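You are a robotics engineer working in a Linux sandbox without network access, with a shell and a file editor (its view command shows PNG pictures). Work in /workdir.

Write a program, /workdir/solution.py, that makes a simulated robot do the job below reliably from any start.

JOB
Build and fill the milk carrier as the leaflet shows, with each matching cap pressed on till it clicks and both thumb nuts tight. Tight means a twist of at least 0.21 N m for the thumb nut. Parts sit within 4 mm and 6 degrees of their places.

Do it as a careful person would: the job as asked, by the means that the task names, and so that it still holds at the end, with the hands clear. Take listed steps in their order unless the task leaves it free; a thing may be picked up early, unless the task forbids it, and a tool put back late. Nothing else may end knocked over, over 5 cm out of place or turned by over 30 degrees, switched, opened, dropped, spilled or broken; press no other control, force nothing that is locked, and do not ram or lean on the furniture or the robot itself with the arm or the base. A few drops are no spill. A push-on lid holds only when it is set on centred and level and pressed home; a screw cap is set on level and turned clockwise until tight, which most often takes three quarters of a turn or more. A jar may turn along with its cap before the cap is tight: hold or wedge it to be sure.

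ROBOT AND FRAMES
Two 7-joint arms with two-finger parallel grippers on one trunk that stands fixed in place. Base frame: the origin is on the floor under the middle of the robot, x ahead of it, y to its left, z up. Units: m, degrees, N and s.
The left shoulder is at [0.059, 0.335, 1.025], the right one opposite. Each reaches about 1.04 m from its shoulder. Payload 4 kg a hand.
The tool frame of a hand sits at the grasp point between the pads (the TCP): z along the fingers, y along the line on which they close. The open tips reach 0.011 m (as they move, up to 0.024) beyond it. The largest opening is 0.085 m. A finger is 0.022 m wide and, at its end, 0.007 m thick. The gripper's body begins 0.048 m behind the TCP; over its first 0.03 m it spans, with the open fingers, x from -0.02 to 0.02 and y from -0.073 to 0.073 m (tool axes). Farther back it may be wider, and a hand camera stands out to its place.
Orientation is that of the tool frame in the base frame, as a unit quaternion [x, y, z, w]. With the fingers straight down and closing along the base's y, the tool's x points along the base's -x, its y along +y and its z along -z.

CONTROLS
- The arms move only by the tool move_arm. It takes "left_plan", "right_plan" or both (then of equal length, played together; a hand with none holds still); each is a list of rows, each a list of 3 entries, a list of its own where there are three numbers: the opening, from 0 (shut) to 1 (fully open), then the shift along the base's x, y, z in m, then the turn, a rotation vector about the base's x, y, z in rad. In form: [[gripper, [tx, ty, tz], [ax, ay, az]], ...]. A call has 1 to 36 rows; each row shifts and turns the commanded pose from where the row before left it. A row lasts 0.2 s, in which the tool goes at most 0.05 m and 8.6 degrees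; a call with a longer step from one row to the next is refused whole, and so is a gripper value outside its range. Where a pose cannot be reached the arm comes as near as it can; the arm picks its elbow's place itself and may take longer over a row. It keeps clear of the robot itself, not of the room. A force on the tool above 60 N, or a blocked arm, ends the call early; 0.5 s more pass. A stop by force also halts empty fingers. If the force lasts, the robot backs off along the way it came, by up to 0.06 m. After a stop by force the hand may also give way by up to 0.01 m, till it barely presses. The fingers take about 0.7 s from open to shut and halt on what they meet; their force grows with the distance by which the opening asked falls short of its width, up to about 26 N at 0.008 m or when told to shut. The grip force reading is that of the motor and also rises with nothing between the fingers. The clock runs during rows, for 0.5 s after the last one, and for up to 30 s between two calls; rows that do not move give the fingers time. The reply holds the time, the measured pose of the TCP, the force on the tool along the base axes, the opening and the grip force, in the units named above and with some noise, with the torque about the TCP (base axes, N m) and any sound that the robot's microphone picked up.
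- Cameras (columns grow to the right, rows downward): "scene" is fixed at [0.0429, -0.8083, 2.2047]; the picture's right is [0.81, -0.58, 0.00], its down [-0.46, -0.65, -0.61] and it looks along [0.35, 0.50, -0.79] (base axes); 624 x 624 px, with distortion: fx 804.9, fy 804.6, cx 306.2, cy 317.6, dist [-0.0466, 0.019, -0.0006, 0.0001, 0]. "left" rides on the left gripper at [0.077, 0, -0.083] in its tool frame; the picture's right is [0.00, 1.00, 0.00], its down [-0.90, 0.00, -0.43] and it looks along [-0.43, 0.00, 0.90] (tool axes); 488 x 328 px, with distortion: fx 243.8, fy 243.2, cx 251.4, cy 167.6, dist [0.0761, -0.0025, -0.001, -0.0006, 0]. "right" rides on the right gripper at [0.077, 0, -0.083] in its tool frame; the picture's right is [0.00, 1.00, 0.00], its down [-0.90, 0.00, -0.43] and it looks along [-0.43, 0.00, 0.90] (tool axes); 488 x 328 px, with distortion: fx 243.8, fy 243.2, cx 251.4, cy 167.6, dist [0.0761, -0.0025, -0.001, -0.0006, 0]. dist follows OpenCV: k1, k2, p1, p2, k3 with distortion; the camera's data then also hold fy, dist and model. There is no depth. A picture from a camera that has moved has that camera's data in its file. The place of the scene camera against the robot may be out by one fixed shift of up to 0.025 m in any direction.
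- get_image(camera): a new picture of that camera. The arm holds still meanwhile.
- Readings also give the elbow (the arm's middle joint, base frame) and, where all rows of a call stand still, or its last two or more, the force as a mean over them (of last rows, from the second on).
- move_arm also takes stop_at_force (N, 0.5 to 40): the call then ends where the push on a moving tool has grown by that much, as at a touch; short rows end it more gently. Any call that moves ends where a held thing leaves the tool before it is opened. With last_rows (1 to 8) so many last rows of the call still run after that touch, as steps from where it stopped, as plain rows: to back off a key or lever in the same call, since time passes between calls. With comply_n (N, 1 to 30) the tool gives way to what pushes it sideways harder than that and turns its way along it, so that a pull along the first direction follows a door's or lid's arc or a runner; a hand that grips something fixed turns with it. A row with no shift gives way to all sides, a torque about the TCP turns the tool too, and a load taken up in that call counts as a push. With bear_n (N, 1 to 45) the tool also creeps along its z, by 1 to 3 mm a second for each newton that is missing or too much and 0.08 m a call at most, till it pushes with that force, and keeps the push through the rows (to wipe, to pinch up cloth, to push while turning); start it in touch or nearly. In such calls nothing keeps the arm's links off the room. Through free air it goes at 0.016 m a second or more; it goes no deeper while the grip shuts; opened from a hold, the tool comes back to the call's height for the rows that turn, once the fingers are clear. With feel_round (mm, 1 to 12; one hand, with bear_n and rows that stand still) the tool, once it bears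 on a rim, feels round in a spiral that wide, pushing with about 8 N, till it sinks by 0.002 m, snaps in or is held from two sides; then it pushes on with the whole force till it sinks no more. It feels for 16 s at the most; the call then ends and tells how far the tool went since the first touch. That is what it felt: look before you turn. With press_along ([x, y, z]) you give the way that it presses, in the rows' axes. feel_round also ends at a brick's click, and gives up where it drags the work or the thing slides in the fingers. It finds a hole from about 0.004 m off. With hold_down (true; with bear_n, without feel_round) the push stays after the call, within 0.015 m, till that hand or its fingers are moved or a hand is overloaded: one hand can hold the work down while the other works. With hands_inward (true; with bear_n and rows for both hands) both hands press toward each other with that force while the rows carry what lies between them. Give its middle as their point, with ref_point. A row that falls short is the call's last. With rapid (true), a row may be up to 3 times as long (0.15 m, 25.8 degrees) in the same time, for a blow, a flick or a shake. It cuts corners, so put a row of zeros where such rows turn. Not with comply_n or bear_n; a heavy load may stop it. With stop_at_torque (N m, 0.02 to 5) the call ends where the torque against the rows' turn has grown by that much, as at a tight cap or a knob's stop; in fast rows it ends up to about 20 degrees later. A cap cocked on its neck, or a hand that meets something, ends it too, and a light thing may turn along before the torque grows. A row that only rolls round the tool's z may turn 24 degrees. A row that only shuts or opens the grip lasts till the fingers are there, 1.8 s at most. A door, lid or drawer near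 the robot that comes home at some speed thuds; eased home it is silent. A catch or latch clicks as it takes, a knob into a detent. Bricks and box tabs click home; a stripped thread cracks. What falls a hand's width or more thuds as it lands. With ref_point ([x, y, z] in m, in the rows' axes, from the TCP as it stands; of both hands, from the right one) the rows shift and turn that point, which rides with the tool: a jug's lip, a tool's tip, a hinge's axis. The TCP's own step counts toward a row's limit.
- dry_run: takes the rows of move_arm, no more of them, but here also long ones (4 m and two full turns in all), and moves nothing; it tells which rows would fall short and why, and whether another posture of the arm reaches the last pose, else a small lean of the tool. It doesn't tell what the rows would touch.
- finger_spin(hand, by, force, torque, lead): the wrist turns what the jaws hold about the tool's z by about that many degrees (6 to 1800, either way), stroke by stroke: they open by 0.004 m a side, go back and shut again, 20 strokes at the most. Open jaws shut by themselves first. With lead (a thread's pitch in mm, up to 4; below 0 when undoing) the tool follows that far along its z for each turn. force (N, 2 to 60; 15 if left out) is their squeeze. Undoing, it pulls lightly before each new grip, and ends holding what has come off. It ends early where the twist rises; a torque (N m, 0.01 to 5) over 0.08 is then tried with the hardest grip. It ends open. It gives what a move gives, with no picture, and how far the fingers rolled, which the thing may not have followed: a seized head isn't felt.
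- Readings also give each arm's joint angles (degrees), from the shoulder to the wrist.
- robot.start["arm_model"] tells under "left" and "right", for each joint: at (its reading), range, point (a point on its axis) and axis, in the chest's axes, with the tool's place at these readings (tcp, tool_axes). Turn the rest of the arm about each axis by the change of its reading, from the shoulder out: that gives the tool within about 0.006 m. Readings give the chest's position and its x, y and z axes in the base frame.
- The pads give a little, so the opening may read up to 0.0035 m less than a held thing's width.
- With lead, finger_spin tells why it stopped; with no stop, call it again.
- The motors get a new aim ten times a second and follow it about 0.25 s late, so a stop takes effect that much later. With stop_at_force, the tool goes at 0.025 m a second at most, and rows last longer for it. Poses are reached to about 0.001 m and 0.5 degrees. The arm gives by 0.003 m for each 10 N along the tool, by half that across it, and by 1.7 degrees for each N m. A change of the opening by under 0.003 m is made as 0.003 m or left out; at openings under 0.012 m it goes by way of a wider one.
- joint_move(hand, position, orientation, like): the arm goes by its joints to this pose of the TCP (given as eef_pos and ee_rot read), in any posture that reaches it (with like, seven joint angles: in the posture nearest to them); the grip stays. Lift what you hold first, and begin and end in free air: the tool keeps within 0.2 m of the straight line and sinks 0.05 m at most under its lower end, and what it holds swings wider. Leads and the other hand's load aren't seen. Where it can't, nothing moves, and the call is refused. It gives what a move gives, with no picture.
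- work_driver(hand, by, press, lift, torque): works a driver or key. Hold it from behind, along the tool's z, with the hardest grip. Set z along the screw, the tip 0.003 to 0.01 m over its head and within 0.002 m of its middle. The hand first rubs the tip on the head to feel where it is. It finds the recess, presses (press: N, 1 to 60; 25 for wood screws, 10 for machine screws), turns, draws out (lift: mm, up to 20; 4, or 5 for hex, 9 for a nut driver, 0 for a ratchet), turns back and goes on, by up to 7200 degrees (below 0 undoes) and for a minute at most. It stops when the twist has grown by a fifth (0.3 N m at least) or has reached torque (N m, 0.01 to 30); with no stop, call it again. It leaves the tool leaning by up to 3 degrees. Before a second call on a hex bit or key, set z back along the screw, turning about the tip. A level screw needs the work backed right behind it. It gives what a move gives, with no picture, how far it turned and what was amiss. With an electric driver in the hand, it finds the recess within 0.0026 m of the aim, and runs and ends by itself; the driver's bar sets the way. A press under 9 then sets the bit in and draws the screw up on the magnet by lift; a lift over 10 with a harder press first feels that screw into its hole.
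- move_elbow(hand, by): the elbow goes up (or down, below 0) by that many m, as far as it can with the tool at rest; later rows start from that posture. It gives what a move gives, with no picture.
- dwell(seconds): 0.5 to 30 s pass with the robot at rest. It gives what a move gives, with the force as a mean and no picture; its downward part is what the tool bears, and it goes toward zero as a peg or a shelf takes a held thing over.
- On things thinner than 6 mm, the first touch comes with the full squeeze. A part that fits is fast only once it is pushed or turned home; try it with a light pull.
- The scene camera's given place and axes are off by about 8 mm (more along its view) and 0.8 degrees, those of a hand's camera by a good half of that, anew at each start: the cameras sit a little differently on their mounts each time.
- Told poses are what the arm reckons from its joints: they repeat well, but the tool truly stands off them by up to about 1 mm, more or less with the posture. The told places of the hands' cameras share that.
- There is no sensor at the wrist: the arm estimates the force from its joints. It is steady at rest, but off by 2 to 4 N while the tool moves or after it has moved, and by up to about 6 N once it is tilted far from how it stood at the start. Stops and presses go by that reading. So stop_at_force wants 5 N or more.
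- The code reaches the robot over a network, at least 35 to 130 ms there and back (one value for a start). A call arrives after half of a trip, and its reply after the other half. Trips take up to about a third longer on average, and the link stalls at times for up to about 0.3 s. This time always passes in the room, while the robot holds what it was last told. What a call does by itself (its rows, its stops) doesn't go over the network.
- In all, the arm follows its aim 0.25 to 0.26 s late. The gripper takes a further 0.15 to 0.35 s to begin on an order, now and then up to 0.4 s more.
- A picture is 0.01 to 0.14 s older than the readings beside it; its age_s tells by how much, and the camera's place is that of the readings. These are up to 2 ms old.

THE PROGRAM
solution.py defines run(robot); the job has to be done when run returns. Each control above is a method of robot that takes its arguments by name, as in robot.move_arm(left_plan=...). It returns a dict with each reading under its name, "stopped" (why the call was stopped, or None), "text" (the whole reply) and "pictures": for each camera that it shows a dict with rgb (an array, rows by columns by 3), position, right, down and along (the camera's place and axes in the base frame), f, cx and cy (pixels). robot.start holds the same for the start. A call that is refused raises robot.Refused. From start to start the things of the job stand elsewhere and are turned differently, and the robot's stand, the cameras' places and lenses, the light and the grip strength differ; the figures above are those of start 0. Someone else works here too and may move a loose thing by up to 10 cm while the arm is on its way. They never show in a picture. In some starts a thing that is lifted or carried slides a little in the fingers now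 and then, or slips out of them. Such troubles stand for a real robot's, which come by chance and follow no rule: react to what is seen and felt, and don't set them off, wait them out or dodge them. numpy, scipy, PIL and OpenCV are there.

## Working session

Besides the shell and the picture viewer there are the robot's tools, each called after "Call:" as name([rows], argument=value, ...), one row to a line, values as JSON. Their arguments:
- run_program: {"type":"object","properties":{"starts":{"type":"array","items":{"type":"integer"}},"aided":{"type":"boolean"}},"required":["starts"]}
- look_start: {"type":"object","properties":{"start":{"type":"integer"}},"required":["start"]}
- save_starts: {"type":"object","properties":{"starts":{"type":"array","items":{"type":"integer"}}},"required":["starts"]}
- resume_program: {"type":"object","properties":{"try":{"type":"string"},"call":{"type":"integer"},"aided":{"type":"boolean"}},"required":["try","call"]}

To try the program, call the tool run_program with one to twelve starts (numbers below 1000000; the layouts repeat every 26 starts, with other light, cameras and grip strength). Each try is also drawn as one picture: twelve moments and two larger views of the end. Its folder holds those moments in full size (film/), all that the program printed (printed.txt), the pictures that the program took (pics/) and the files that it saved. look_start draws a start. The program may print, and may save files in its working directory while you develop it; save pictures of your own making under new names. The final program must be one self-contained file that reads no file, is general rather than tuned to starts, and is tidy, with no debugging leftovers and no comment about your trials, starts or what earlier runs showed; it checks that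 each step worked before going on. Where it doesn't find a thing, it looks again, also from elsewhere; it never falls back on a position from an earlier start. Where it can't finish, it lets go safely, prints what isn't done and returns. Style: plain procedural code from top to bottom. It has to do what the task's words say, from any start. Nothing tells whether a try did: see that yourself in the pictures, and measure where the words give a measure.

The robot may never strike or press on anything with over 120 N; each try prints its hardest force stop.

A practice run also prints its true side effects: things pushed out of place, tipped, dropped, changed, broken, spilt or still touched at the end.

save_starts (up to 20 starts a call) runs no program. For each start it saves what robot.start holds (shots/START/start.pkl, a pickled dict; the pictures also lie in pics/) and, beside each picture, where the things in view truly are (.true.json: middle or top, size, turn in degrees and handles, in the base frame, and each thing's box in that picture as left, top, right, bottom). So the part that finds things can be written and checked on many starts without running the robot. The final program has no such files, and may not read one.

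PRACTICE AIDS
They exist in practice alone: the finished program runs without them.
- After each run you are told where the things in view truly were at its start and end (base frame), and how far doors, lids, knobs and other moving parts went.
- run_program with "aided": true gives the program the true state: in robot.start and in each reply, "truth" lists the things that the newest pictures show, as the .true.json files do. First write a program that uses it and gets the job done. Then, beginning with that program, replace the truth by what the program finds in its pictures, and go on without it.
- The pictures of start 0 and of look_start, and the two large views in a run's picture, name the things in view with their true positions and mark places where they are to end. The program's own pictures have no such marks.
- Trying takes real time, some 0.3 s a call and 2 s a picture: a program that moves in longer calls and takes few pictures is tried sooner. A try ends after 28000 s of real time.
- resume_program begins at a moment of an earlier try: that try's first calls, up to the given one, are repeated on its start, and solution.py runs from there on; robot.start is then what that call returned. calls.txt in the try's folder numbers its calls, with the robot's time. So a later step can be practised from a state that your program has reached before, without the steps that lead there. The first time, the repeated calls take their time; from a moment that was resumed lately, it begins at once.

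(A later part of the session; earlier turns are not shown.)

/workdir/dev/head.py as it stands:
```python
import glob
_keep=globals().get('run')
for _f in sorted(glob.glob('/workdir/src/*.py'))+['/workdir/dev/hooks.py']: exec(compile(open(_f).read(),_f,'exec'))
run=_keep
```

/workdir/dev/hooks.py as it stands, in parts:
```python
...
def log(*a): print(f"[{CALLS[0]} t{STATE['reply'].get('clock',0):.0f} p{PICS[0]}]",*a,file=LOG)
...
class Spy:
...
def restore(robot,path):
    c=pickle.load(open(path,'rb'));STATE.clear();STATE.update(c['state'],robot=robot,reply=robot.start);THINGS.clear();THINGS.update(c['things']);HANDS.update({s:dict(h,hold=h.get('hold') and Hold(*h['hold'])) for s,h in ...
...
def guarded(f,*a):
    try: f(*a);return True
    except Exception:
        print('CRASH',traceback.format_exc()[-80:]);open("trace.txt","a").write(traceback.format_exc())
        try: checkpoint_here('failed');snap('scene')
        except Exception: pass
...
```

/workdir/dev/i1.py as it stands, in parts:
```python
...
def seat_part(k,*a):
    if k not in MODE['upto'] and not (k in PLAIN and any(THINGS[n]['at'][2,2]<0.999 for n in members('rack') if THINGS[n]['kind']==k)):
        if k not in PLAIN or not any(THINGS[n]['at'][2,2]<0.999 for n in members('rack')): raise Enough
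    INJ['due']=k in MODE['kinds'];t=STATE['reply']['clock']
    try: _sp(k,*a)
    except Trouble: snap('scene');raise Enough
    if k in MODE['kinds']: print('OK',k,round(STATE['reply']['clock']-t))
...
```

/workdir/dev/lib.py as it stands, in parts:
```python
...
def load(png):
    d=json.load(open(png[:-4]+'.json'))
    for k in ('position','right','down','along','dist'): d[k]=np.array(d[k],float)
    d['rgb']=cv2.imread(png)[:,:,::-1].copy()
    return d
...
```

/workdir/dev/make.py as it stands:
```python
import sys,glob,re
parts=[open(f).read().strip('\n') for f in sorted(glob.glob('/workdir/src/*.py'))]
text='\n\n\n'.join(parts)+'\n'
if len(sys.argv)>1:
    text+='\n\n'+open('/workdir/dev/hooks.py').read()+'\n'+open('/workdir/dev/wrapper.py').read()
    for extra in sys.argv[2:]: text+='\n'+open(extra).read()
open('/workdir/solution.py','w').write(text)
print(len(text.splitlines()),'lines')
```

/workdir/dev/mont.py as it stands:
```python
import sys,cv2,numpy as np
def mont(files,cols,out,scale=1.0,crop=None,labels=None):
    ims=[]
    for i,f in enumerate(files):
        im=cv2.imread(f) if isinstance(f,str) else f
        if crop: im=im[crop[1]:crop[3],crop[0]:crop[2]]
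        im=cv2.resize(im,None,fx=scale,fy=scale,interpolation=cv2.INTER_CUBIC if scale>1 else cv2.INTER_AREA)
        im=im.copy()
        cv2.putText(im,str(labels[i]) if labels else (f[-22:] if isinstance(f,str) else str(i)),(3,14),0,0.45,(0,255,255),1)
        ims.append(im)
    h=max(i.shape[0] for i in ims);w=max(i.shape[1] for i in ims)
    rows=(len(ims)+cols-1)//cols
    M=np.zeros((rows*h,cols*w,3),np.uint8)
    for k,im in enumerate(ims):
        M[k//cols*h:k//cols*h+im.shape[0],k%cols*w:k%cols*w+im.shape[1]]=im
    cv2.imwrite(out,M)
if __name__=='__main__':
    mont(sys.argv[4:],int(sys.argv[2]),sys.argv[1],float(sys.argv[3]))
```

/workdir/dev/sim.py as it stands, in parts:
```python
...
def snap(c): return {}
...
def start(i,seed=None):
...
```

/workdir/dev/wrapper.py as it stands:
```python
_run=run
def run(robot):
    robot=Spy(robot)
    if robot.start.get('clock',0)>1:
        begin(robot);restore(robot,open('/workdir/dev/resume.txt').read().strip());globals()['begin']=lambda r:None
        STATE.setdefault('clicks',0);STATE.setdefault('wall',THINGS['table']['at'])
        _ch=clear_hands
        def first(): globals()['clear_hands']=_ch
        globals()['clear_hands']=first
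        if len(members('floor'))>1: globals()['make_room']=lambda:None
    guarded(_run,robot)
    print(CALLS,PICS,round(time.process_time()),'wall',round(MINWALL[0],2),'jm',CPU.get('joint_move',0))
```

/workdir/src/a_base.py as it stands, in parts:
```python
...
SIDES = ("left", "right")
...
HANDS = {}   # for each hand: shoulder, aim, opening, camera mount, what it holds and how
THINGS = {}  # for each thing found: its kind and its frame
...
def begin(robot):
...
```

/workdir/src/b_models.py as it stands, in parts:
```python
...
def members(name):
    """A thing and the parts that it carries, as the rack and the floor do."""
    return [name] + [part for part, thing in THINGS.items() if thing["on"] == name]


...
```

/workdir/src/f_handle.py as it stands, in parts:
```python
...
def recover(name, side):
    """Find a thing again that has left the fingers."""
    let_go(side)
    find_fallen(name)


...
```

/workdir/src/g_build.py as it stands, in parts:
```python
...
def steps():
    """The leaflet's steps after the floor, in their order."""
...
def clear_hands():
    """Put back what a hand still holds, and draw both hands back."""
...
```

```bash
cd /workdir && for r in runs/040_start*; do echo "== $r: $(tr '\n' ';' < $r/printed.txt | cut -c1-600)"; grep -h "CHECKPOINT.*dropped" $r/log.txt | cut -c1-60 | tr '\n' ' '; echo; done
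```

```text
== runs/040_start0: DROP long divider 156 z 117;LF long divider 172 0.26 tilt45 z17;OK long divider 145;DROP side board 2 222 z 93;LF side board 2 236 0.29 tilt180 z19;HO True 262;LF side board 2 289 0.34 tilt180 z0;HO True 325;HO True 356;OK side board 378;DROP side board 2 398 z 137;LF side board 2 413 0.34 tilt90 z-0;LF side board 2 423 0.35 tilt90 z-0;DRAG side board 2 428 [-61.0, -148.0];LF side board 2 438 0.04 none;LF side board 2 468 0.04 none;LF side board 2 485 0.05 none;LF side board 2 506 0.10 tilt67 z13;LF side board 2 523 0.07 none;LF side board 2 563 0.07 none;LF side board 2 576 0.04 none;LF side 
[157 t294 p42] CHECKPOINT 157 dropped [223 t436 p59] CHECKPOINT 223 dropped [399 t819 p87] CHECKPOINT 399 dropped 
== runs/040_start1: FA cap 4 59;DROP nut 2 85 z 25;LF nut 2 105 0.25 tilt0 z-0;DROP end board 1 152 z 117;LF end board 1 168 0.20 tilt33 z17;OK end board 124;DROP end board 2 200 z 97;LF end board 2 214 0.22 tilt102 z0;LF end board 2 226 0.29 tilt102 z0;MISS 234;LF end board 2 250 0.24 tilt102 z0;MISS 258;LF end board 2 270 0.24 tilt102 z-0;MISS 278;LF end board 2 296 0.29 tilt102 z-0;MISS 304;LF end board 2 317 0.29 tilt102 z-0;MISS 325;LF end board 2 342 0.28 tilt102 z0;MISS 350;LF end board 2 364 0.29 tilt102 z-0;MISS 372;LF end board 2 385 0.29 tilt102 z0;MISS 393;LF end board 2 410 0.31 tilt102 z-0;TROUBLE 4
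[86 t167 p28] CHECKPOINT 86 dropped [153 t326 p46] CHECKPOINT 153 dropped [201 t446 p59] CHECKPOINT 201 dropped 
== runs/040_start10: DROP end board 2 109 z 186;LF end board 2 127 0.32 tilt97 z9;LF end board 2 139 0.27 tilt96 z11;DRAG end board 2 144 [-42.0, 42.0];LF end board 2 164 0.09 tilt90 z15;LF end board 2 177 0.07 none;LF end board 2 208 0.16 tilt102 z-0;MISS 216;LF end board 2 229 0.14 tilt96 z9;HO True 246;TROUBLE 269 the right arm was held up: fell short;end [270];
[110 t213 p31] CHECKPOINT 110 dropped 
== runs/040_start13: FA cap 1 43;DROP long divider 184 z 123;LF long divider 200 0.30 tilt39 z-0;OK long divider 148;DROP side board 1 251 z 96;LF side board 1 268 0.37 tilt35 z17;OK side board 192;DROP side board 1 336 z 84;LF side board 1 352 0.31 tilt0 z0;OK side board 107;DRAG short divider 1 376 [-1.0, -9.0];DRAG short divider 2 392 [0.0, 9.0];DROP short divider 1 412 z 152;LF short divider 1 429 0.41 tilt63 z0;DRAG short divider 1 436 [-90.0, 0.0];LF short divider 1 454 0.43 tilt90 z-0;MISS 462;LF short divider 1 477 0.33 tilt90 z0;DRAG short divider 1 486 [-21.0, 21.0];TROUBLE 500 the right arm was held up:
[185 t342 p49] CHECKPOINT 185 dropped [252 t491 p66] CHECKPOINT 252 dropped [337 t686 p83] CHECKPOINT 337 dropped [413 t869 p106] CHECKPOINT 413 dropped 
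== runs/040_start15: DROP end board 1 49 z 118;LF end board 1 67 0.17 tilt25 z18;OK end board 122;DROP end board 2 99 z 123;LF end board 2 118 0.30 tilt90 z0;LF end board 2 131 0.28 tilt90 z-0;DRAG end board 2 142 [-55.0, -23.0];LF end board 2 157 0.31 tilt90 z0;MISS 165;LF end board 2 182 0.30 tilt90 z0;MISS 190;LF end board 2 208 0.30 tilt90 z-0;MISS 216;LF end board 2 234 0.30 tilt90 z-0;MISS 242;LF end board 2 268 0.29 tilt90 z-0;MISS 276;LF end board 2 293 0.29 tilt90 z0;MISS 301;LF end board 2 314 0.30 tilt90 z-0;MISS 322;LF end board 2 336 0.30 tilt90 z-0;TROUBLE 336 the end board could not be moved to a be
[50 t90 p16] CHECKPOINT 50 dropped [100 t214 p28] CHECKPOINT 100 dropped 
== runs/040_start2: DROP end board 2 99 z 169;LF end board 2 114 0.25 tilt0 z18;OK end board 108;DROP end board 1 140 z 98;LF end board 1 158 0.27 tilt103 z0;LF end board 1 176 0.33 tilt103 z-0;MISS 184;LF end board 1 200 0.34 tilt103 z-0;MISS 235;MISS 243;LF end board 1 266 0.33 tilt103 z0;HO False 266;FA end board 1 271;LF end board 1 284 0.32 tilt103 z-0;MISS 305;MISS 311;DROP end board 1 317 z 141;LF end board 1 334 0.04 none;LF end board 1 363 0.08 tilt123 z-0;TROUBLE 375 the right arm was held up: fell short;end [376];
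[100 t192 p31] CHECKPOINT 100 dropped [141 t297 p43] CHECKPOINT 141 dropped [318 t770 p82] CHECKPOINT 318 dropped 
== runs/040_start21: DROP end board 1 115 z 101;LF end board 1 130 0.26 tilt0 z18;OK end board 112;DROP end board 2 163 z 118;LF end board 2 177 0.13 tilt97 z-0;LF end board 2 187 0.23 tilt98 z-0;FA end board 2 191;LF end board 2 202 0.22 tilt98 z0;MISS 210;LF end board 2 223 0.22 tilt98 z-0;TROUBLE 251 the left arm was held up: stopped in row 3 (left hand): the arm was bl;end [252];
[116 t227 p35] CHECKPOINT 116 dropped [164 t343 p47] CHECKPOINT 164 dropped 
== runs/040_start3: DROP end board 1 117 z 118;LF end board 1 134 0.17 tilt33 z18;OK end board 132;DROP end board 2 177 z 119;LF end board 2 196 0.06 none;LF end board 2 224 0.09 tilt100 z71;LF end board 2 238 0.07 none;LF end board 2 255 0.08 tilt75 z18;LF end board 2 268 0.06 none;LF end board 2 292 0.07 none;LF end board 2 323 0.04 none;LF end board 2 334 0.09 tilt77 z11;LF end board 2 347 0.06 none;LF end board 2 357 0.06 none;TROUBLE 357 the end board was not found again;end [358];
[118 t230 p35] CHECKPOINT 118 dropped [178 t362 p48] CHECKPOINT 178 dropped 
== runs/040_start4: DROP long divider 151 z 92;LF long divider 167 0.21 tilt6 z18;OK long divider 135;DROP side board 2 212 z 217;LF side board 2 230 0.41 tilt36 z14;LF side board 2 245 0.41 tilt30 z10;DRAG side board 2 250 [0.0, 160.0];LF side board 2 270 0.44 tilt38 z14;LF side board 2 280 0.35 tilt35 z16;FA nut 1 282;MISS 291;LF side board 2 302 0.32 tilt27 z10;MISS 309;LF side board 2 323 0.18 tilt8 z17;MISS 331;LF side board 2 342 0.36 tilt90 z17;HO True 369;HO True 391;LF side board 2 412 0.27 tilt10 z0;LF side board 2 441 0.25 tilt10 z0;LF side board 2 472 0.27 tilt10 z0;LF side board 2 500 0.27 tilt10 z0;
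[152 t298 p42] CHECKPOINT 152 dropped [213 t433 p59] CHECKPOINT 213 dropped 
== runs/040_start5: FA bar 1 93;DROP end board 1 103 z 115;LF end board 1 120 0.17 tilt23 z18;OK end board 112;DROP end board 2 146 z 71;LF end board 2 160 0.18 tilt102 z0;LF end board 2 173 0.30 tilt102 z-0;HO True 196;HO True 210;LF end board 2 230 0.31 tilt0 z0;OK end board 298;DRAG long divider 263 [-0.0, 10.0];FA long divider 277;LF long divider 287 0.22 tilt0 z5;DRAG side board 1 313 [0.0, -12.0];FA side board 1 327;LF side board 1 339 0.25 tilt170 z5;DRAG side board 1 343 [-60.0, 0.0];LF side board 1 359 0.20 tilt10 z5;DRAG side board 1 364 [-160.0, 0.0];LF side board 1 379 0.18 tilt0 z5;LF side board 1 39
[104 t204 p32] CHECKPOINT 104 dropped [147 t314 p44] CHECKPOINT 147 dropped 
== runs/040_start8: DROP end board 1 37 z 118;LF end board 1 59 0.18 tilt23 z18;LF end board 1 81 0.28 tilt0 z-0;OK end board 194;DROP end board 1 111 z 98;LF end board 1 131 0.20 tilt36 z0;FA bar 1 181;TROUBLE 274 the bar could not be moved to a better place;end [275];
[38 t72 p13] CHECKPOINT 38 dropped [112 t263 p32] CHECKPOINT 112 dropped 
== runs/040_start9: DROP long divider 150 z 70;LF long divider 164 0.27 tilt0 z18;OK long divider 140;DROP side board 2 212 z 137;LF side board 2 228 0.34 tilt0 z4;OK side board 95;DROP side board 1 258 z 82;LF side board 1 273 0.34 tilt0 z18;OK side board 94;DROP short divider 2 306 z 125;LF short divider 2 322 0.37 tilt90 z17;LF short divider 2 334 0.38 tilt90 z17;DRAG short divider 2 338 [-30.0, 0.0];LF short divider 2 349 0.35 tilt90 z17;DRAG short divider 2 353 [30.0, 0.0];LF short divider 2 366 0.40 tilt90 z17;DRAG short divider 2 370 [-30.0, 0.0];LF short divider 2 382 0.39 tilt90 z17;DRAG short divider 2 
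[151 t287 p42] CHECKPOINT 151 dropped [213 t429 p59] CHECKPOINT 213 dropped [259 t521 p72] CHECKPOINT 259 dropped [307 t616 p85] CHECKPOINT 307 dropped 
```

```bash
cd /workdir && cat > dev/r1.py <<'EOF'
# resume at a "dropped" checkpoint: pick the checkpoint that matches the start readings, recover, seat the part, stop
import re
class Enough(BaseException): pass
def run(robot):
    robot=Spy(robot);begin(robot);best=[]
    for p in open('/workdir/dev/resume.txt').read().split():
        c=pickle.load(open(p,'rb'));best.append((sum(np.linalg.norm(c['hands'][s]['aim'][:3]-robot.start[s+'_eef_pos']) for s in SIDES),p))
    p=min(best)[1];restore(robot,p);n0=CALLS[0]
    text=open(os.path.dirname(p)+'/../log.txt').read().split(f'CHECKPOINT {n0} ')[0]
    name=re.findall(r'DROPPED (.*?) \[',text)[-1];side=min(SIDES,key=lambda s:np.linalg.norm(HANDS[s]['aim'][:3]-THINGS[name]['at'][:3,3]))
    print(p[14:],name,side)
    _tr0=take_reply
    def tr(r):
        if CALLS[0]>n0+LIMIT: raise Enough
        return _tr0(r)
    globals()['take_reply']=tr
    def work():
        recover(name,side)
        for k in range(3):
            try:
                if k: clear_hands()
                for step in itertools.islice(steps(),len(members('floor'))-1,len(members('floor'))): seat_part(*step)
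                print('OK',CALLS[0]-n0);return
            except Trouble: pass
    try: guarded(work)
    except Enough: print('limit')
    globals()['take_reply']=_tr0
    snap('scene');print(CALLS,PICS,round(time.process_time()))
LIMIT=260
EOF
cat > dev/resume.txt <<'EOF'
/workdir/runs/040_start1/ck/201.pkl
/workdir/runs/040_start15/ck/100.pkl
/workdir/runs/040_start2/ck/141.pkl
/workdir/runs/040_start21/ck/164.pkl
/workdir/runs/040_start10/ck/110.pkl
/workdir/runs/040_start13/ck/413.pkl
/workdir/runs/040_start9/ck/307.pkl
/workdir/runs/040_start0/ck/399.pkl
/workdir/runs/040_start4/ck/213.pkl
/workdir/runs/040_start3/ck/178.pkl
EOF
python3 dev/make.py dev dev/r1.py; cat /tmp/s0.txt /tmp/s1.txt | sort -n | cut -c1-420 | tail -2
```

```text
2896 lines
22 ok 46s lr2.0 calls 216 jm 0 wall 29 j6 25 j2 12 -j6 -97 -j7 -153 -j5 -35 -sw -54 | | HIGH:longdivider HIGH:sideboard2
23 ok 48s lr1.9 calls 239 jm 0 wall 35 j6 26 j2 11 -j6 -97 -j7 -123 -j5 -39 -sw -56 | | A:nut1 A:nut2
```

Call:
resume_program(try="040_start15", call=100, aided=true)

```text
start 15: the program ran to its end; ended at 1040 s after 262 calls; force stops 0; side effects: none; picture: runs/041_start15/film.png
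truly, at the start (base frame, m): carrier floor middle [0.624, 0.441, 0.844], turned -45.0 degrees; end board middle [0.356, 0.735, 0.835], turned -44.0 degrees; side board middle [0.421, 0.672, 0.78], turned 46.0 degrees; short divider middle [0.497, 0.598, 0.775], turned -44.0 degrees; freezer block middle [0.578, 0.31, 0.792], turned -149.0 degrees; end board middle [0.39, 0.702, 0.835], turned -44.0 degrees; side board middle [0.445, 0.648, 0.78], turned 46.0 degrees; short divider middle [0.519, 0.575, 0.775], turned -44.0 degrees; freezer block middle [0.666, 0.151, 0.792], turned -158.0 degrees; long divider middle [0.471, 0.623, 0.775], turned 46.0 degrees; handle bar middle [0.698, 0.601, 0.748], turned -49.0 degrees; plain milk bottle middle [0.743, 0.2, 0.81], turned 163.0 degrees; cacao milk bottle middle [0.937, 0.211, 0.81], turned -48.0 degrees; cacao milk bottle middle [0.782, 0.067, 0.81], turned -141.0 degrees; plain milk bottle middle [0.873, 0.394, 0.81], turned -179.0 degrees; thumb nut middle [0.692, 0.274, 0.748], turned -35.0 degrees
truly, at the end (base frame, m): carrier floor middle [0.624, 0.441, 0.844], turned -45.0 degrees; end board middle [0.204, 0.653, 0.755], turned -173.0 degrees; side board middle [0.422, 0.671, 0.78], turned 46.0 degrees; short divider middle [0.497, 0.598, 0.775], turned -44.0 degrees; freezer block middle [0.578, 0.31, 0.792], turned -149.0 degrees; end board middle [0.69, 0.374, 0.833], turned 135.0 degrees; side board middle [0.449, 0.645, 0.78], turned 46.0 degrees; short divider middle [0.52, 0.575, 0.775], turned -44.0 degrees; freezer block middle [0.666, 0.151, 0.792], turned -158.0 degrees; long divider middle [0.471, 0.623, 0.775], turned 45.0 degrees; handle bar middle [0.698, 0.601, 0.748], turned -49.0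 degrees; plain milk bottle middle [0.743, 0.2, 0.81], turned 163.0 degrees; cacao milk bottle middle [0.866, 0.257, 0.81], turned -33.0 degrees; cacao milk bottle middle [0.782, 0.067, 0.81], turned -141.0 degrees; plain milk bottle middle [0.873, 0.394, 0.81], turned -179.0 degrees; thumb nut middle [0.692, 0.274, 0.748], turned -35.0 degrees
040_start15/ck/100.pkl end board 2 left
DROP end board 2 100 z 123
LF end board 2 118 0.30 tilt90 z0
LF end board 2 133 0.27 tilt90 z-0
DRAG end board 2 144 [-55.0, -23.0]
LF end board 2 158 0.29 tilt90 z0
MISS 166
LF end board 2 182 0.30 tilt90 z0
MISS 190
LF end board 2 209 0.30 tilt90 z-0
MISS 217
LF end board 2 234 0.30 tilt90 z-0
MISS 243
LF end board 2 263 0.30 tilt96 z-0
MISS 275
LF end board 2 292 0.30 tilt95 z0
DRAG end board 2 310 [21.0, 21.0]
LF end board 2 331 0.29 tilt95 z-0
TROUBLE 331 the end board could not be moved to a better place
MISS 340
LF end board 2 354 0.30 tilt96 z-0
limit
[362] [101] 602
```

```bash
cd /workdir && cat dev/lg.sh; grep -n "TAKE\|LOOKED\|DRAG\|plan aside" runs/041_start15/log.txt | cut -c1-220; grep -A8 "TAKE" runs/041_start15/log.txt | sed -n 1,5p >/dev/null; sed -n '/^ *\[16[0-9] /p;/^ *\[18[6-9] /p;/^ *\[190 /p;/^ *\[27[0-5] /p' runs/041_start15/log.txt | cut -c1-260
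```

```text
#!/bin/bash
# lg.sh RUN FROM TO [all]: compact log between calls
f=/workdir/runs/$1/log.txt
awk -v a=$2 -v b=$3 '{n=$1; gsub(/[^0-9]/,"",n); if ($0 ~ /^ *\[[0-9]+ t/) cur=n+0} cur>=a && cur<=b' $f | { if [ -z "$4" ]; then grep -v "^   \[" ; else cat; fi; } | sed 's/move_arm //; s/stop_at_force/saf/; s/hardest press of base, trunk or arm so far/HP/; s/ez1.*wall ...../ /; s/(.* hand): the force.*//; s/sig \[[^]]*\] //; s/, /,/g; s/-0\.0\b/0/g; s/\.0\b//g' | cut -c1-170
15:[118 t242 p34] LOOKED end board 2 True merit 0.30 [303.4, 609.3, 767.6] rot[-82.5, -37.4, 19.9] views 30 34 31s
27:[133 t295 p39] LOOKED end board 2 True merit 0.27 [303.6, 609.0, 767.6] rot[-82.5, -37.3, 19.8] views 35 39 42s
30:[133 t295 p39] plan aside end board 2 [] 1s
31:[133 t295 p39] DRAG end board 2 [-55.4, -23.0] from [303.6, 609.0, 767.6] rot[-82.5, -37.3, 19.8] top [279.1, 639.9, 772.5]
53:[158 t371 p44] LOOKED end board 2 True merit 0.29 [254.0, 587.6, 762.6] rot[-83.7, -35.2, 23.1] views 40 44 31s
54:[158 t371 p44] plan aside end board 2 ['left', 'right', 'left'] 20s
55:[158 t371 p44] TAKE end board 2 left -4.4 grip [40.0, -17.0, -26.8] rot[-35.2, 35.2, 84.9] to pass
75:[182 t441 p51] LOOKED end board 2 True merit 0.30 [254.3, 589.4, 762.9] rot[-83.2, -36.7, 24.2] views 47 51 31s
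77:[182 t441 p51] plan aside end board 2 ['left', 'right', 'left'] 20s
78:[182 t441 p51] TAKE end board 2 left -2.3 grip [40.0, -17.0, -26.8] rot[-35.2, 35.2, 84.9] to pass
101:[209 t514 p58] LOOKED end board 2 True merit 0.30 [254.9, 590.6, 762.7] rot[-83.0, -37.2, 24.9] views 54 58 32s
103:[209 t514 p58] plan aside end board 2 ['left', 'right', 'left'] 19s
104:[209 t514 p58] TAKE end board 2 left -0.5 grip [40.0, -17.0, -28.3] rot[-35.2, 35.2, 84.9] to pass
125:[234 t588 p65] LOOKED end board 2 True merit 0.30 [255.2, 591.3, 762.8] rot[-82.9, -37.5, 25.2] views 61 65 32s
127:[234 t588 p65] plan aside end board 2 ['left', 'right', 'left'] 21s
128:[234 t588 p65] TAKE end board 2 left -1.5 grip [40.0, -17.0, -26.8] rot[-35.2, 35.2, 84.9] to pass
153:[263 t664 p72] LOOKED end board 2 True merit 0.30 [253.9, 593.6, 768.5] rot[-88.3, -39.2, 24.8] views 68 72 33s
155:[263 t664 p72] plan aside end board 2 ['left', 'right', 'left'] 20s
156:[263 t664 p72] TAKE end board 2 left 1.9 grip [40.0, -12.0, -28.3] rot[-23.5, 23.5, 87.8] to pass
161:[267 t700 p74] plan aside end board 2 ['left', 'right', 'left'] 20s
162:[267 t700 p74] TAKE end board 2 left -6.8 grip [-40.0, -12.0, -29.8] rot[-23.5, 23.5, 87.8] to pass
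183:[292 t758 p81] LOOKED end board 2 True merit 0.30 [254.1, 593.7, 768.5] rot[-88.1, -39.2, 24.8] views 77 81 33s
185:[292 t758 p81] plan aside end board 2 ['left', 'right', 'left'] 22s
186:[292 t758 p81] TAKE end board 2 left -0.9 grip [40.0, -12.0, -36.8] rot[-23.5, 23.5, 87.8] to pass
192:[297 t794 p83] plan aside end board 2 ['left', 'right', 'left'] 19s
193:[297 t794 p83] TAKE end board 2 left -8.9 grip [-40.0, -12.0, -36.8] rot[-23.5, 23.5, 87.8] to pass
198:[301 t818 p85] plan aside end board 2 [] 1s
199:[301 t818 p85] DRAG end board 2 [21.2, 21.2] from [265.4, 596.1, 768.5] rot[-88.2, -38.9, 24.5] top [239.3, 626.1, 769.7]
226:[331 t890 p90] LOOKED end board 2 True merit 0.29 [255.1, 594.9, 768.4] rot[-87.8, -39.6, 25.0] views 86 90 33s
232:[332 t921 p90] plan aside end board 2 ['left', 'right', 'left'] 20s
233:[332 t921 p90] TAKE end board 2 left -8.1 grip [40.0, -17.0, -28.3] rot[-35.2, 35.2, 84.9] to pass
251:[354 t979 p97] LOOKED end board 2 True merit 0.30 [253.7, 593.6, 768.3] rot[-88.4, -39.2, 25.0] views 93 97 32s
253:[354 t979 p97] plan aside end board 2 ['left', 'right', 'left'] 19s
254:[354 t979 p97] TAKE end board 2 left -0.4 grip [40.0, -12.0, -28.3] rot[-23.5, 23.5, 87.8] to pass
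259:[358 t1015 p99] plan aside end board 2 ['left', 'right', 'left'] 21s
260:[358 t1015 p99] TAKE end board 2 left -9.1 grip [-40.0, -12.0, -28.3] rot[-23.5, 23.5, 87.8] to pass
   [161 t406] move_arm left 4 {} pos[313.2, 564.0, 812.8] F[-1.0, -3.5, -2.0] op43.2 j[-18, 44, -16, 122, 62, 62, -1] ez1.33 wall 0.37  
[162 t406 p46] align end board 2 [46] 0.003 share 0.38 sig [0.23, 0.3, 0.39] d [3.6, 0.5, -4.0] rot[-0.1, 0.6, 0.0]
   [163 t409] move_arm left 10 {'stop_at_force': 8} pos[299.4, 589.3, 785.0] F[0.2, -3.0, -2.6] op43.2 j[-20, 48, -12, 124, 69, 57, -5] ez1.31 wall 0.37  
   [164 t411] move_arm left 2 {} pos[299.4, 589.2, 785.1] F[-0.2, -3.0, -2.7] op0.0 j[-20, 48, -12, 124, 69, 57, -5] ez1.31 wall 0.37  
   [165 t412] move_arm left 2 {} pos[299.3, 589.2, 785.1] F[-0.1, -3.0, -2.8] op30.7 j[-20, 48, -12, 124, 69, 57, -5] ez1.31 wall 0.37  
   [166 t414] move_arm left 5 {} pos[313.8, 563.7, 813.1] F[0.3, -2.9, -3.5] op30.7 j[-18, 44, -15, 122, 62, 61, -1] ez1.33 wall 0.37  
   [167 t417] move_arm left 12 {} pos[266.3, 600.9, 927.4] F[1.4, -0.8, -1.4] op0.0 j[-46, 25, -11, 104, 21, 71, 19] ez1.41 wall 0.23  
   [168 t420] move_arm left 12 {} pos[218.9, 637.1, 984.0] F[2.4, 1.2, -0.4] op0.0 j[-62, 10, 1, 108, 0, 64, 1] ez1.44 wall 0.21  
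[186 t476 p53] align end board 2 [53] 0.003 share 0.39 sig [0.2, 0.29, 0.35] d [4.1, 0.6, -4.9] rot[-0.1, 1.0, 0.0]
   [187 t479] move_arm left 10 {'stop_at_force': 8} pos[299.8, 591.7, 785.6] F[-0.3, -3.0, -1.5] op43.5 j[-28, 50, -22, 123, 71, 65, -8] ez1.30 wall 0.33  
   [188 t480] move_arm left 2 {} pos[299.9, 591.7, 785.8] F[-0.3, -2.9, -1.7] op0.0 j[-28, 50, -22, 123, 71, 65, -8] ez1.30 wall 0.33  
   [189 t482] move_arm left 2 {} pos[299.9, 591.7, 785.8] F[-0.2, -3.1, -1.6] op30.7 j[-28, 50, -22, 123, 71, 65, -8] ez1.30 wall 0.33  
   [190 t483] move_arm left 5 {} pos[314.5, 567.5, 813.3] F[-0.8, -2.5, -3.3] op30.7 j[-25, 46, -25, 121, 65, 68, -4] ez1.32 wall 0.34  
   [270 t724] move_arm left 5 {} pos[275.8, 516.5, 800.7] F[1.9, -1.3, -4.1] op42.9 j[-11, 53, -18, 121, 55, 71, -12] ez1.28 wall 0.42  
[271 t724 p76] align end board 2 [76] 0.003 share 0.43 sig [0.48, 0.35, 0.52] d [2.0, 0.1, 1.6] rot[-0.2, 1.5, 0.1]
   [272 t727] move_arm left 10 {'stop_at_force': 8} pos[255.7, 543.4, 778.0] F[-0.4, -2.0, -3.0] op42.9 j[-13, 56, -15, 124, 61, 66, -15] ez1.26 wall 0.42  
   [273 t728] move_arm left 2 {} pos[256.0, 543.4, 778.1] F[-1.1, -2.2, -3.0] op0.0 j[-13, 56, -15, 124, 61, 66, -16] ez1.26 wall 0.42  
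   [274 t730] move_arm left 2 {} pos[256.0, 543.4, 778.1] F[-1.2, -2.1, -3.0] op30.7 j[-13, 56, -15, 124, 61, 66, -16] ez1.26 wall 0.42  
   [275 t731] move_arm left 5 {} pos[275.9, 517.4, 800.7] F[-1.1, -0.2, -3.0] op30.7 j[-11, 53, -19, 121, 55, 71, -12] ez1.28 wall 0.42  
```

View /workdir/runs/041_start15/film.png

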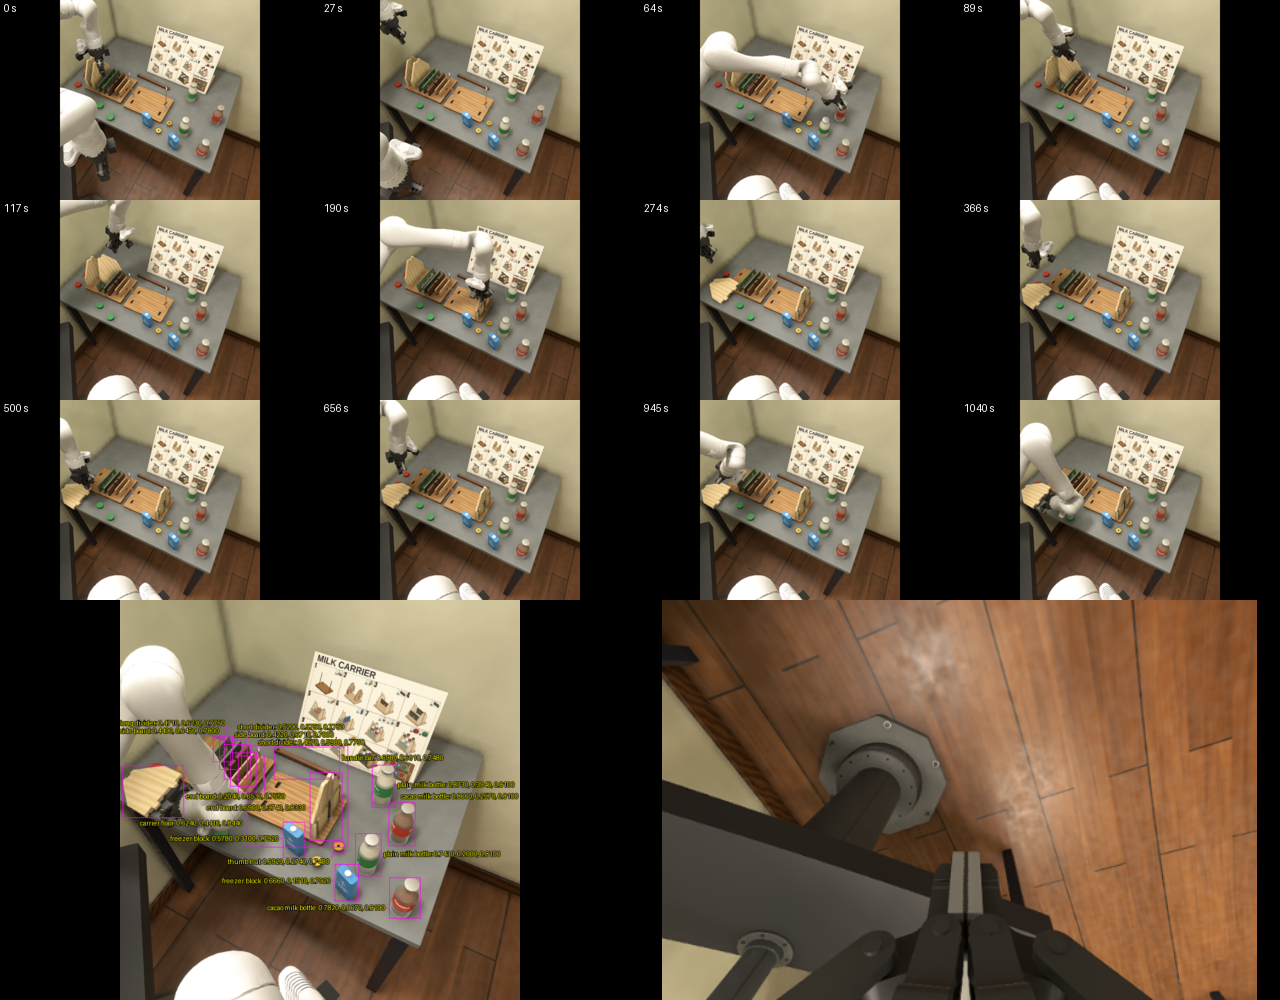

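```bash
cd /workdir && cat dev/show.py; cat src/c_wvision2.py
```

```text
# python show.py RUN z cols n1 n2 ... : overlays of stored views, each with the state stored at the next picture where the thing didn't move
import sys,os;run=os.path.abspath(sys.argv[1]);os.chdir('/tmp');sys.path.insert(0,'/workdir/dev')
exec(open('/workdir/dev/head.py').read())
from mont import mont
def loadv(n,run=run):
    v,c=pickle.load(open(f'{run}/v/{n}.pkl','rb'));v['image']=v['image'].astype(np.float32);THINGS.clear();THINGS.update(c['things']);HANDS.update(c['hands']);STATE.update(c['state']);STATE['reply']={};return v
if __name__=='__main__':
    z=float(sys.argv[2]);ns=sys.argv[4:]
    mont([overlay(loadv(int(n)),z=z) for n in ns],int(sys.argv[3]),'/tmp/m.png',1,labels=ns)


# ---------------------------------------------------------------- finding a thing however it lies

OUTLOOKS = unit(DICE.normal(size=(400, 3)))
FAINT, CLEAR = 0.08, 0.135


def rays_of(view, pixels):
    fx, fy, cx, cy, *lens = view["lens"]
    flat = cv2.undistortPoints(np.reshape(pixels, (-1, 1, 2)).astype(float), np.array([[fx, 0, cx], [0, fy, cy], [0, 0, 1]]), np.array(lens))
    return unit(np.dstack([flat, np.ones((len(flat), 1))]) @ eye_of(view)[:3, :3].T).reshape(*np.shape(pixels)[:-1], 3)


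def with_depths(view, boxes):
    """The view with each pixel's distance to the nearest of these boxes or of the fingers."""
    eye, rays = eye_of(view)[:3, 3], rays_of(view, np.indices(view["image"].shape[1::-1]).T[::2, ::2])
    depths = np.full(rays.shape[:2], 9.0)
    for inverse in np.linalg.inv(np.concatenate([boxes, view["hand"]])):
        start, step = placed(inverse, eye), rays @ inverse[:3, :3].T + 1e-12
        near, far = ((-np.sign(step) - start) / step).max(2), ((np.sign(step) - start) / step).min(2)
        depths = np.where((0 < near) & (near < far), np.minimum(depths, near), depths)
    return dict(view, depths=cv2.erode(depths, np.ones((2, 2))))


def in_sight(view, points):
    """The pixels of points, and whether they lie in the picture with nothing known in front of them."""
    pixels, inside = project(view, points)
    pixels = np.where(inside[..., None], pixels, 0)
    u, v = np.moveaxis((pixels / 2).astype(int), -1, 0)
    return pixels, inside & (np.linalg.norm(points - eye_of(view)[:3, 3], axis=-1) < view["depths"][v, u] + 0.005)


def on_edges(view, points, along):
    """How well points lie on edges of the picture that run along their directions, and whether they are in sight."""
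    pixels, seen = in_sight(view, points)
    tangent = unit(project(view, points + 0.001 * along)[0] - pixels)
    return edge_strength(view, pixels, tangent[..., ::-1] * [-1, 1]), seen


def has_colour(view, points, tint):
    pixels, seen = in_sight(view, points)
    u, v = np.moveaxis((pixels + 0.5).astype(int), -1, 0)
    return seen & ((colour_map(view)[v, u] & abs(tint) > 0) == (tint > 0)), seen


def lines_in(view):
    """The rays to the two ends of each straight edge in a picture, other than those of the fingers."""
    large = cv2.resize(view["image"], None, fx=2, fy=2, interpolation=cv2.INTER_CUBIC)
    found = [cv2.createLineSegmentDetector().detect(np.clip(16 * np.sqrt(np.abs(large[..., k])), 0, 255).astype(np.uint8))[0] for k in (0, 2)]
    ends = np.concatenate([np.zeros((0, 2, 2))] + [lines.reshape(-1, 2, 2) for lines in found if lines is not None]) / 2 - 0.25
    u, v = (ends.mean(1) / 2).astype(int).T
    return rays_of(view, ends[(np.linalg.norm(ends[:, 0] - ends[:, 1], axis=1) > 10) & (view["depths"][v, u] > 0.135)])


def spans(rays, sights):
    """Whether each sight runs between the two rays that go with it."""
    return (sights[..., None, :] * rays).sum(-1).min(-1) > (rays[..., 0, :] * rays[..., 1, :]).sum(-1)


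def stray_edges(views, middle, radius, known):
    """The straight edges in space that several views show around a place and that lie on nothing known, best first.

    Any two lines from two views may make an edge; the best edges use up the lines that show them.
    """
    lines = [lines_in(view) for view in views]
    rays, eyes = np.concatenate(lines), np.repeat([eye_of(view)[:3, 3] for view in views], list(map(len, lines)), axis=0)
    planes, pairs, ends = unit(np.cross(rays[:, 0], rays[:, 1])), [], []
    for i in range(len(rays)):
        reaches = (planes * (eyes - eyes[i])).sum(1)[:, None] / (planes @ rays[i].T + 1e-12)
        edges = eyes[i] + reaches[..., None] * rays[i]
        good = (np.abs(planes @ planes[i]) < 0.985) & (reaches.min(1) > 0.05) & spans(rays, unit(edges.mean(1) - eyes))
        good &= (np.linalg.norm(edges - middle, axis=2).max(1) < radius + 0.1) & (edges[..., 2].min(1) > TABLE - 0.004)
        pairs += [(i, j) for j in np.flatnonzero(good)]
        ends.extend(edges[good])
    pairs, ends = np.reshape(pairs, (-1, 2)).astype(int), np.reshape(ends, (-1, 2, 3))
    steps = ends[:, 1:] - ends[:, :1]
    points = ends[:, :1] + np.linspace(0.05, 0.95, 9)[:, None] * steps
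    looks = (on_edges(view, points, unit(steps)) for view in views)
    merit = (sum(((match - 0.3) * seen).mean(1) for match, seen in looks) - 0.8) * np.linalg.norm(steps[:, 0], axis=1) ** 0.5
    order, kept = np.argsort(-merit)[:np.sum(merit > 0)], []
    while len(order) and len(kept) < 40:
        sights = unit(ends[order[0]] - eyes[:, None])
        in_plane = np.abs(rays @ unit(np.cross(sights[:, 0], sights[:, 1]))[..., None]).max((1, 2)) < 0.005
        used = in_plane & spans(sights, unit(rays.sum(1)))
        if np.median(clear_of(points[order[0]], known)) > 0.003:
            kept.append(ends[order[0]])
        order = order[1:][~used[pairs[order[1:]]].any(1)]
    return kept


def frames_on_edges(model, edges):
    """Frames that put a thing's edge on one of these, and a face next to it through another one, or else level or upright."""
    rows, found = model["edges"], [NOTHING]
    own = np.tile(np.eye(4), (4, len(rows), 1, 1))
    for k, (sign, face) in enumerate(itertools.product((-1, 1), (6, 9))):
        along, normal = sign * rows[:, 3:6], rows[:, face:face + 3]
        own[k, :, :3] = np.stack([along, np.cross(normal, along), normal, rows[:, :3]], -1)
    own = own.reshape(-1, 4, 4)
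    beside = [(edge, edge + 0.013 * unit(np.cross(edge[1] - edge[0], [0, 0, s]))) for edge in edges[:8] for s in (-1, 1)]
    for first, second in [*itertools.permutations(edges, 2), *beside, *((edge, edge - [0, 0, 0.013]) for edge in edges[:8])]:
        along, between_them = unit(first[1] - first[0]), second - first.mean(0)
        normal = np.cross(along, between_them)
        normal = normal[np.argmax(np.linalg.norm(normal, axis=1))]
        if np.linalg.norm(normal) > 0.012 and np.abs(between_them @ unit(normal)).max() < 0.004:
            for normal in (unit(normal), -unit(normal)):
                pair = np.eye(4)
                pair[:3] = np.column_stack([along, np.cross(normal, along), normal, first.mean(0)])
                ends = own[:, :3] @ np.linalg.inv(pair) @ np.vstack([np.vstack([first, second]).T, np.ones(4)])
                fits = ((ends > rows[:, :3].min(0)[:, None] - 0.003) & (ends < rows[:, :3].max(0)[:, None] + 0.003)).all((1, 2))
                found.append(pair @ np.linalg.inv(own[fits]) if normal[2] > -0.3 else NOTHING)
    return np.concatenate(found)


def dyes_of(name):
    return [(colours(THINGS[name]["paint"]) if tint == PAINT else tint, np.array(points)) for tint, points in DYES[THINGS[name]["kind"]]]


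def heart_of(name):
    return frame(*dyes_of(name)[0][1].mean(0))


def coloured_points(name, views, middle, radius, step):
    """The points over the table around a place, outside all known things, that have a thing's colour in the views."""
    points = np.mgrid[-radius:radius:step, -radius:radius:step, 0.006:0.22:step].reshape(3, -1).T + [*middle[:2], TABLE]
    points = points[(placed(np.linalg.inv(THINGS["table"]["at"]), points)[:, :2] * [1, -1]).min(1) > -0.01]
    hits, shown = np.sum([has_colour(view, points, dyes_of(name)[0][0]) for view in views], axis=0)
    points = points[(hits > 1) & (hits > 0.6 * shown)]
    return points[clear_of(points, boxes_but(name)) > 0.001]


def coloured_patches(name, views, middle):
    """Up to three places on the table at which the views show a thing's colour on something unknown, the nearest ones first."""
    points = coloured_points(name, [with_depths(view, boxes_but(name)) for view in views], middle, 0.7, 0.008)
    points, places = points[points[:, 2] < TABLE + 0.05], []
    counts = cKDTree(points).query_ball_point(points, 0.016, return_length=True)
    merit = np.minimum(counts, 12) / (0.3 + np.linalg.norm(points - middle, axis=1))
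    for point in points[np.argsort(-merit)]:
        if len(places) < 3 and all(np.linalg.norm(point - place) > 0.09 for place in places):
            places.append(point)
    return places


def frames_on_colour(name, points):
    """Frames, turned at random, that put a thing's coloured skin at some of the points."""
    if not len(points):
        return NOTHING
    frames = random_frames(DICE.choice(points, 20000))
    frames[:, :3, 3:] -= frames[:, :3, :3] @ DICE.choice(dyes_of(name)[0][1], len(frames))[..., None]
    return frames


def levelled(name, frames, ups):
    """The frames turned about the thing's heart, so that these directions in it point up."""
    axes = np.cross(unit(ups), frames[:, 2, :3])
    turn = frames_at(Rotation.from_rotvec(unit(axes) * np.arcsin(np.linalg.norm(axes, axis=1, keepdims=True))))
    return frames @ heart_of(name) @ turn @ np.linalg.inv(heart_of(name))


def laid_down(name, frames):
    """The frames with the thing turned onto its nearest face and set on the table."""
    ups = frames[:, 2, :3]
    frames = levelled(name, frames, ups * (np.abs(ups) == np.abs(ups).max(1, keepdims=True)))
    frames[:, 2, 3] += TABLE - lowest_of(frames[:, None] @ model_of(name)["boxes"])
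    return frames


def marks_of(name, count):
    """So many of a thing's edge points and its coloured points, each set with a table of the outlooks from which the thing doesn't hide them."""
    def exposed(points):
        return np.array([~hidden(eye, points, model["boxes"], 0.005) for eye in 0.3 * OUTLOOKS + heart_of(name)[:3, 3]])

    model = model_of(name)
    rows = model["edges"][np.linspace(0, len(model["edges"]) - 1, min(count, len(model["edges"]))).astype(int)]
    return rows, exposed(rows[:, :3]), [(tint, points, exposed(points)) for tint, points in dyes_of(name)]


def likeness(name, views, frames, marks):
    """For each frame, by how much the edges and colours that the views show of the thing outweigh those that are missing."""
    rows, exposed, dyes = marks
    axes, merit = frames[:, :3, :3].transpose(0, 2, 1), np.zeros(len(frames))
    points, along, first, second = (rows[:, k:k + 3] @ axes for k in (0, 3, 6, 9))
    points += frames[:, None, :3, 3]
    for view in views:
        eye = eye_of(view)[:3, 3]
        outlook = np.argmax((axes @ (eye - (frames @ heart_of(name))[:, :3, 3])[..., None])[..., 0] @ OUTLOOKS.T, axis=1)
        first_shows, second_shows = (first * (eye - points)).sum(2) > 0, (second * (eye - points)).sum(2) > 0
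        shows = np.where((rows[:, 6:9] * rows[:, 9:12]).sum(1) < 0.87, first_shows | second_shows, first_shows ^ second_shows)
        match, seen = on_edges(view, points, along)
        merit += ((match - 0.25) * (shows & seen & exposed[outlook])).mean(1)
        for tint, dyed, bare in dyes:
            hits, seen = has_colour(view, dyed @ axes + frames[:, None, :3, 3], tint)
            merit += 0.4 * ((hits - 0.8 * seen) * bare[outlook]).mean(1)
    return merit / len(views)


def unrest(name, frames):
    """By how much a thing at each frame would hang in the air, or else be inside another one without having fallen into its place.

    It may have pushed other loose things aside.
    """
    boxes = frames[:, None] @ model_of(name)["boxes"]
    steps = np.linalg.inv(THINGS[name]["at"]) @ frames
    fallen = (np.linalg.norm(steps[:, :2, 3], axis=1) < 0.005) & (steps[:, 2, 2] > 0.99)
    slotted = 0.015 * (np.abs(frames[:, 2, 1]) < 0.65)
    yielding = [each for each in loose_things() if model_of(each) is not model_of(name)]
    inside = np.min([gaps(boxes, boxes_but(name, "rack", "floor", *yielding)), gaps(boxes, boxes_of(["rack", "floor"])) + slotted,
                     np.maximum(gaps(boxes, boxes_of(yielding)), -0.004)], axis=0)
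    return np.maximum(gaps(boxes, boxes_but(name)), -inside * ~fallen)


def likeliest(name, views, frames):
    """The likeliest frame for a thing, bred from these by keeping the best ones, flipping them and stirring them."""
    points = model_of(name)["edges"][:, :3]
    heart, size, few, many = heart_of(name), np.ptp(points, axis=0).max() / 2, marks_of(name, 50), marks_of(name, 250)
    flips = np.array([frame(), frame(tilt=(np.pi, 0)), frame(tilt=(0, np.pi)), frame(yaw=np.pi), frame(tilt=(np.pi / 2, 0))])
    for spread in (0.004, 0.003, 0.002, 0.0015, 0.001, 0.001, 0.0007, 0.0005, 0):
        merit = np.concatenate([likeness(name, views, some, few if len(frames) > 10000 else many) for some in np.array_split(frames, 1 + len(frames) // 1000)])
        best = np.argsort(-merit)[:1500]
        frames, merit = frames[best], merit[best] - 12 * np.maximum(unrest(name, frames[best]) - 0.002 - spread, 0)
        if not spread:
            return frames[np.argmax(merit)], merit.max()
        order = np.argsort(-merit)
        cells = np.round(((frames[order] @ heart)[:, :3] * [size * bool(model_of(name)["symmetry"]), 0, size, 1]).reshape(-1, 12) / 0.004)
        frames = frames[order[np.sort(np.unique(cells, axis=0, return_index=True)[1])][:int(20 + 30000 * spread)]]
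        twirl, shift = DICE.normal(size=(2, len(frames) * 24, 3)) * spread
        stirs = frames_at(Rotation.from_rotvec(twirl / size), shift / 2).reshape(-1, 24, 4, 4)
        stirs[:, :len(flips)] = flips
        frames = (frames[:, None] @ heart @ stirs @ np.linalg.inv(heart)).reshape(-1, 4, 4)


def settle(name, views):
    """Fit a thing to its edges every way, and lay it level where it very nearly is."""
    model = model_of(name)
    size = np.ptp(model["edges"][:, :3], axis=0).max() / 2
    align(name, views, 0.001, np.diag([1, 1, 1, 1 / size, 1 / size, 1 / size])[:6 if model["symmetry"] else 5])
    where = THINGS[name]["at"][None]
    THINGS[name]["at"] = levelled(name, where, where[:, 2, :3] * (np.abs(where[:, 2, :3]) > 0.04 + 0.002 / size))[0]
    height = lowest_of(boxes_of([name])) - TABLE
    if height < 0.003:
        THINGS[name]["at"] = frame(z=-height) @ THINGS[name]["at"]
    if THINGS[name]["kind"] == "bar" and THINGS[name]["at"][2, 2] < 0:
        THINGS[name]["at"] = THINGS[name]["at"] @ frame(z=0.016, tilt=(np.pi, 0))
    align(name, views, 0.001)


def find_leans(views, lost=None):
    """Take from several views how the boards lean in the rack's slots, in case a falling part has knocked them."""
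    slots = {name: (y, z) for name, _, y, z in RACK if THINGS[name]["on"] == "rack" and name != lost}
    views = [with_depths(view, boxes_but(lost, *slots)) for view in views]
    for name, (y, z) in slots.items():
        frames = THINGS["rack"]["at"] @ [frame(dx / 1000, y + dy / 1000, 0.0115 + 0.0002 * abs(lean) * (z > 0.01), tilt=(lean * DEG, 0)) @ frame(z=z - 0.0115)
                                         for dx, dy, lean in itertools.product(range(-3, 4), range(-2, 3), np.arange(-16, 16.1, 0.5))]
        merit = likeness(name, views, np.array([*frames, THINGS[name]["at"]]), marks_of(name, 120))
        best = frames[np.argmax(merit[:-1])]
        if merit.max() > max(merit[-1], 0.02) + 0.03 and apart(THINGS[name]["at"], best)[1] > 2.7 * DEG:
            THINGS[name]["at"] = best


def examine(name, views, middle, radius):
    """Look for a part around a place, however it lies. Returns how well the views show it."""
    known = boxes_but(name)
    views = [with_depths(view, known) for view in views]
    frames = np.array([frame(z=-depth) @ THINGS[name]["at"] for depth in np.arange(0, 0.2, 0.002)])
    if model_of(name)["symmetry"]:
        frames = np.concatenate([frames, frames_on_edges(model_of(name), stray_edges(views, middle, radius, known))])
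    else:
        frames = np.concatenate([frames, [frame(*middle[:2] + shift, TABLE) for shift in np.mgrid[-radius:radius:0.004, -radius:radius:0.004].reshape(2, -1).T]])
    if THINGS[name]["kind"] in ("block", "bottle", "cap", "nut"):
        frames = np.concatenate([frames, frames_on_colour(name, coloured_points(name, views, middle, radius, 0.005))])
    where, merit = likeliest(name, views, np.concatenate([frames, laid_down(name, frames)]))
    if merit > FAINT:
        THINGS[name].update(at=where, on=None)
        settle(name, views)
    return merit
```

```bash
cd /workdir && python3 dev/show.py runs/041_start15 2 2 52 53 75 76
```

```text
(no output)
```

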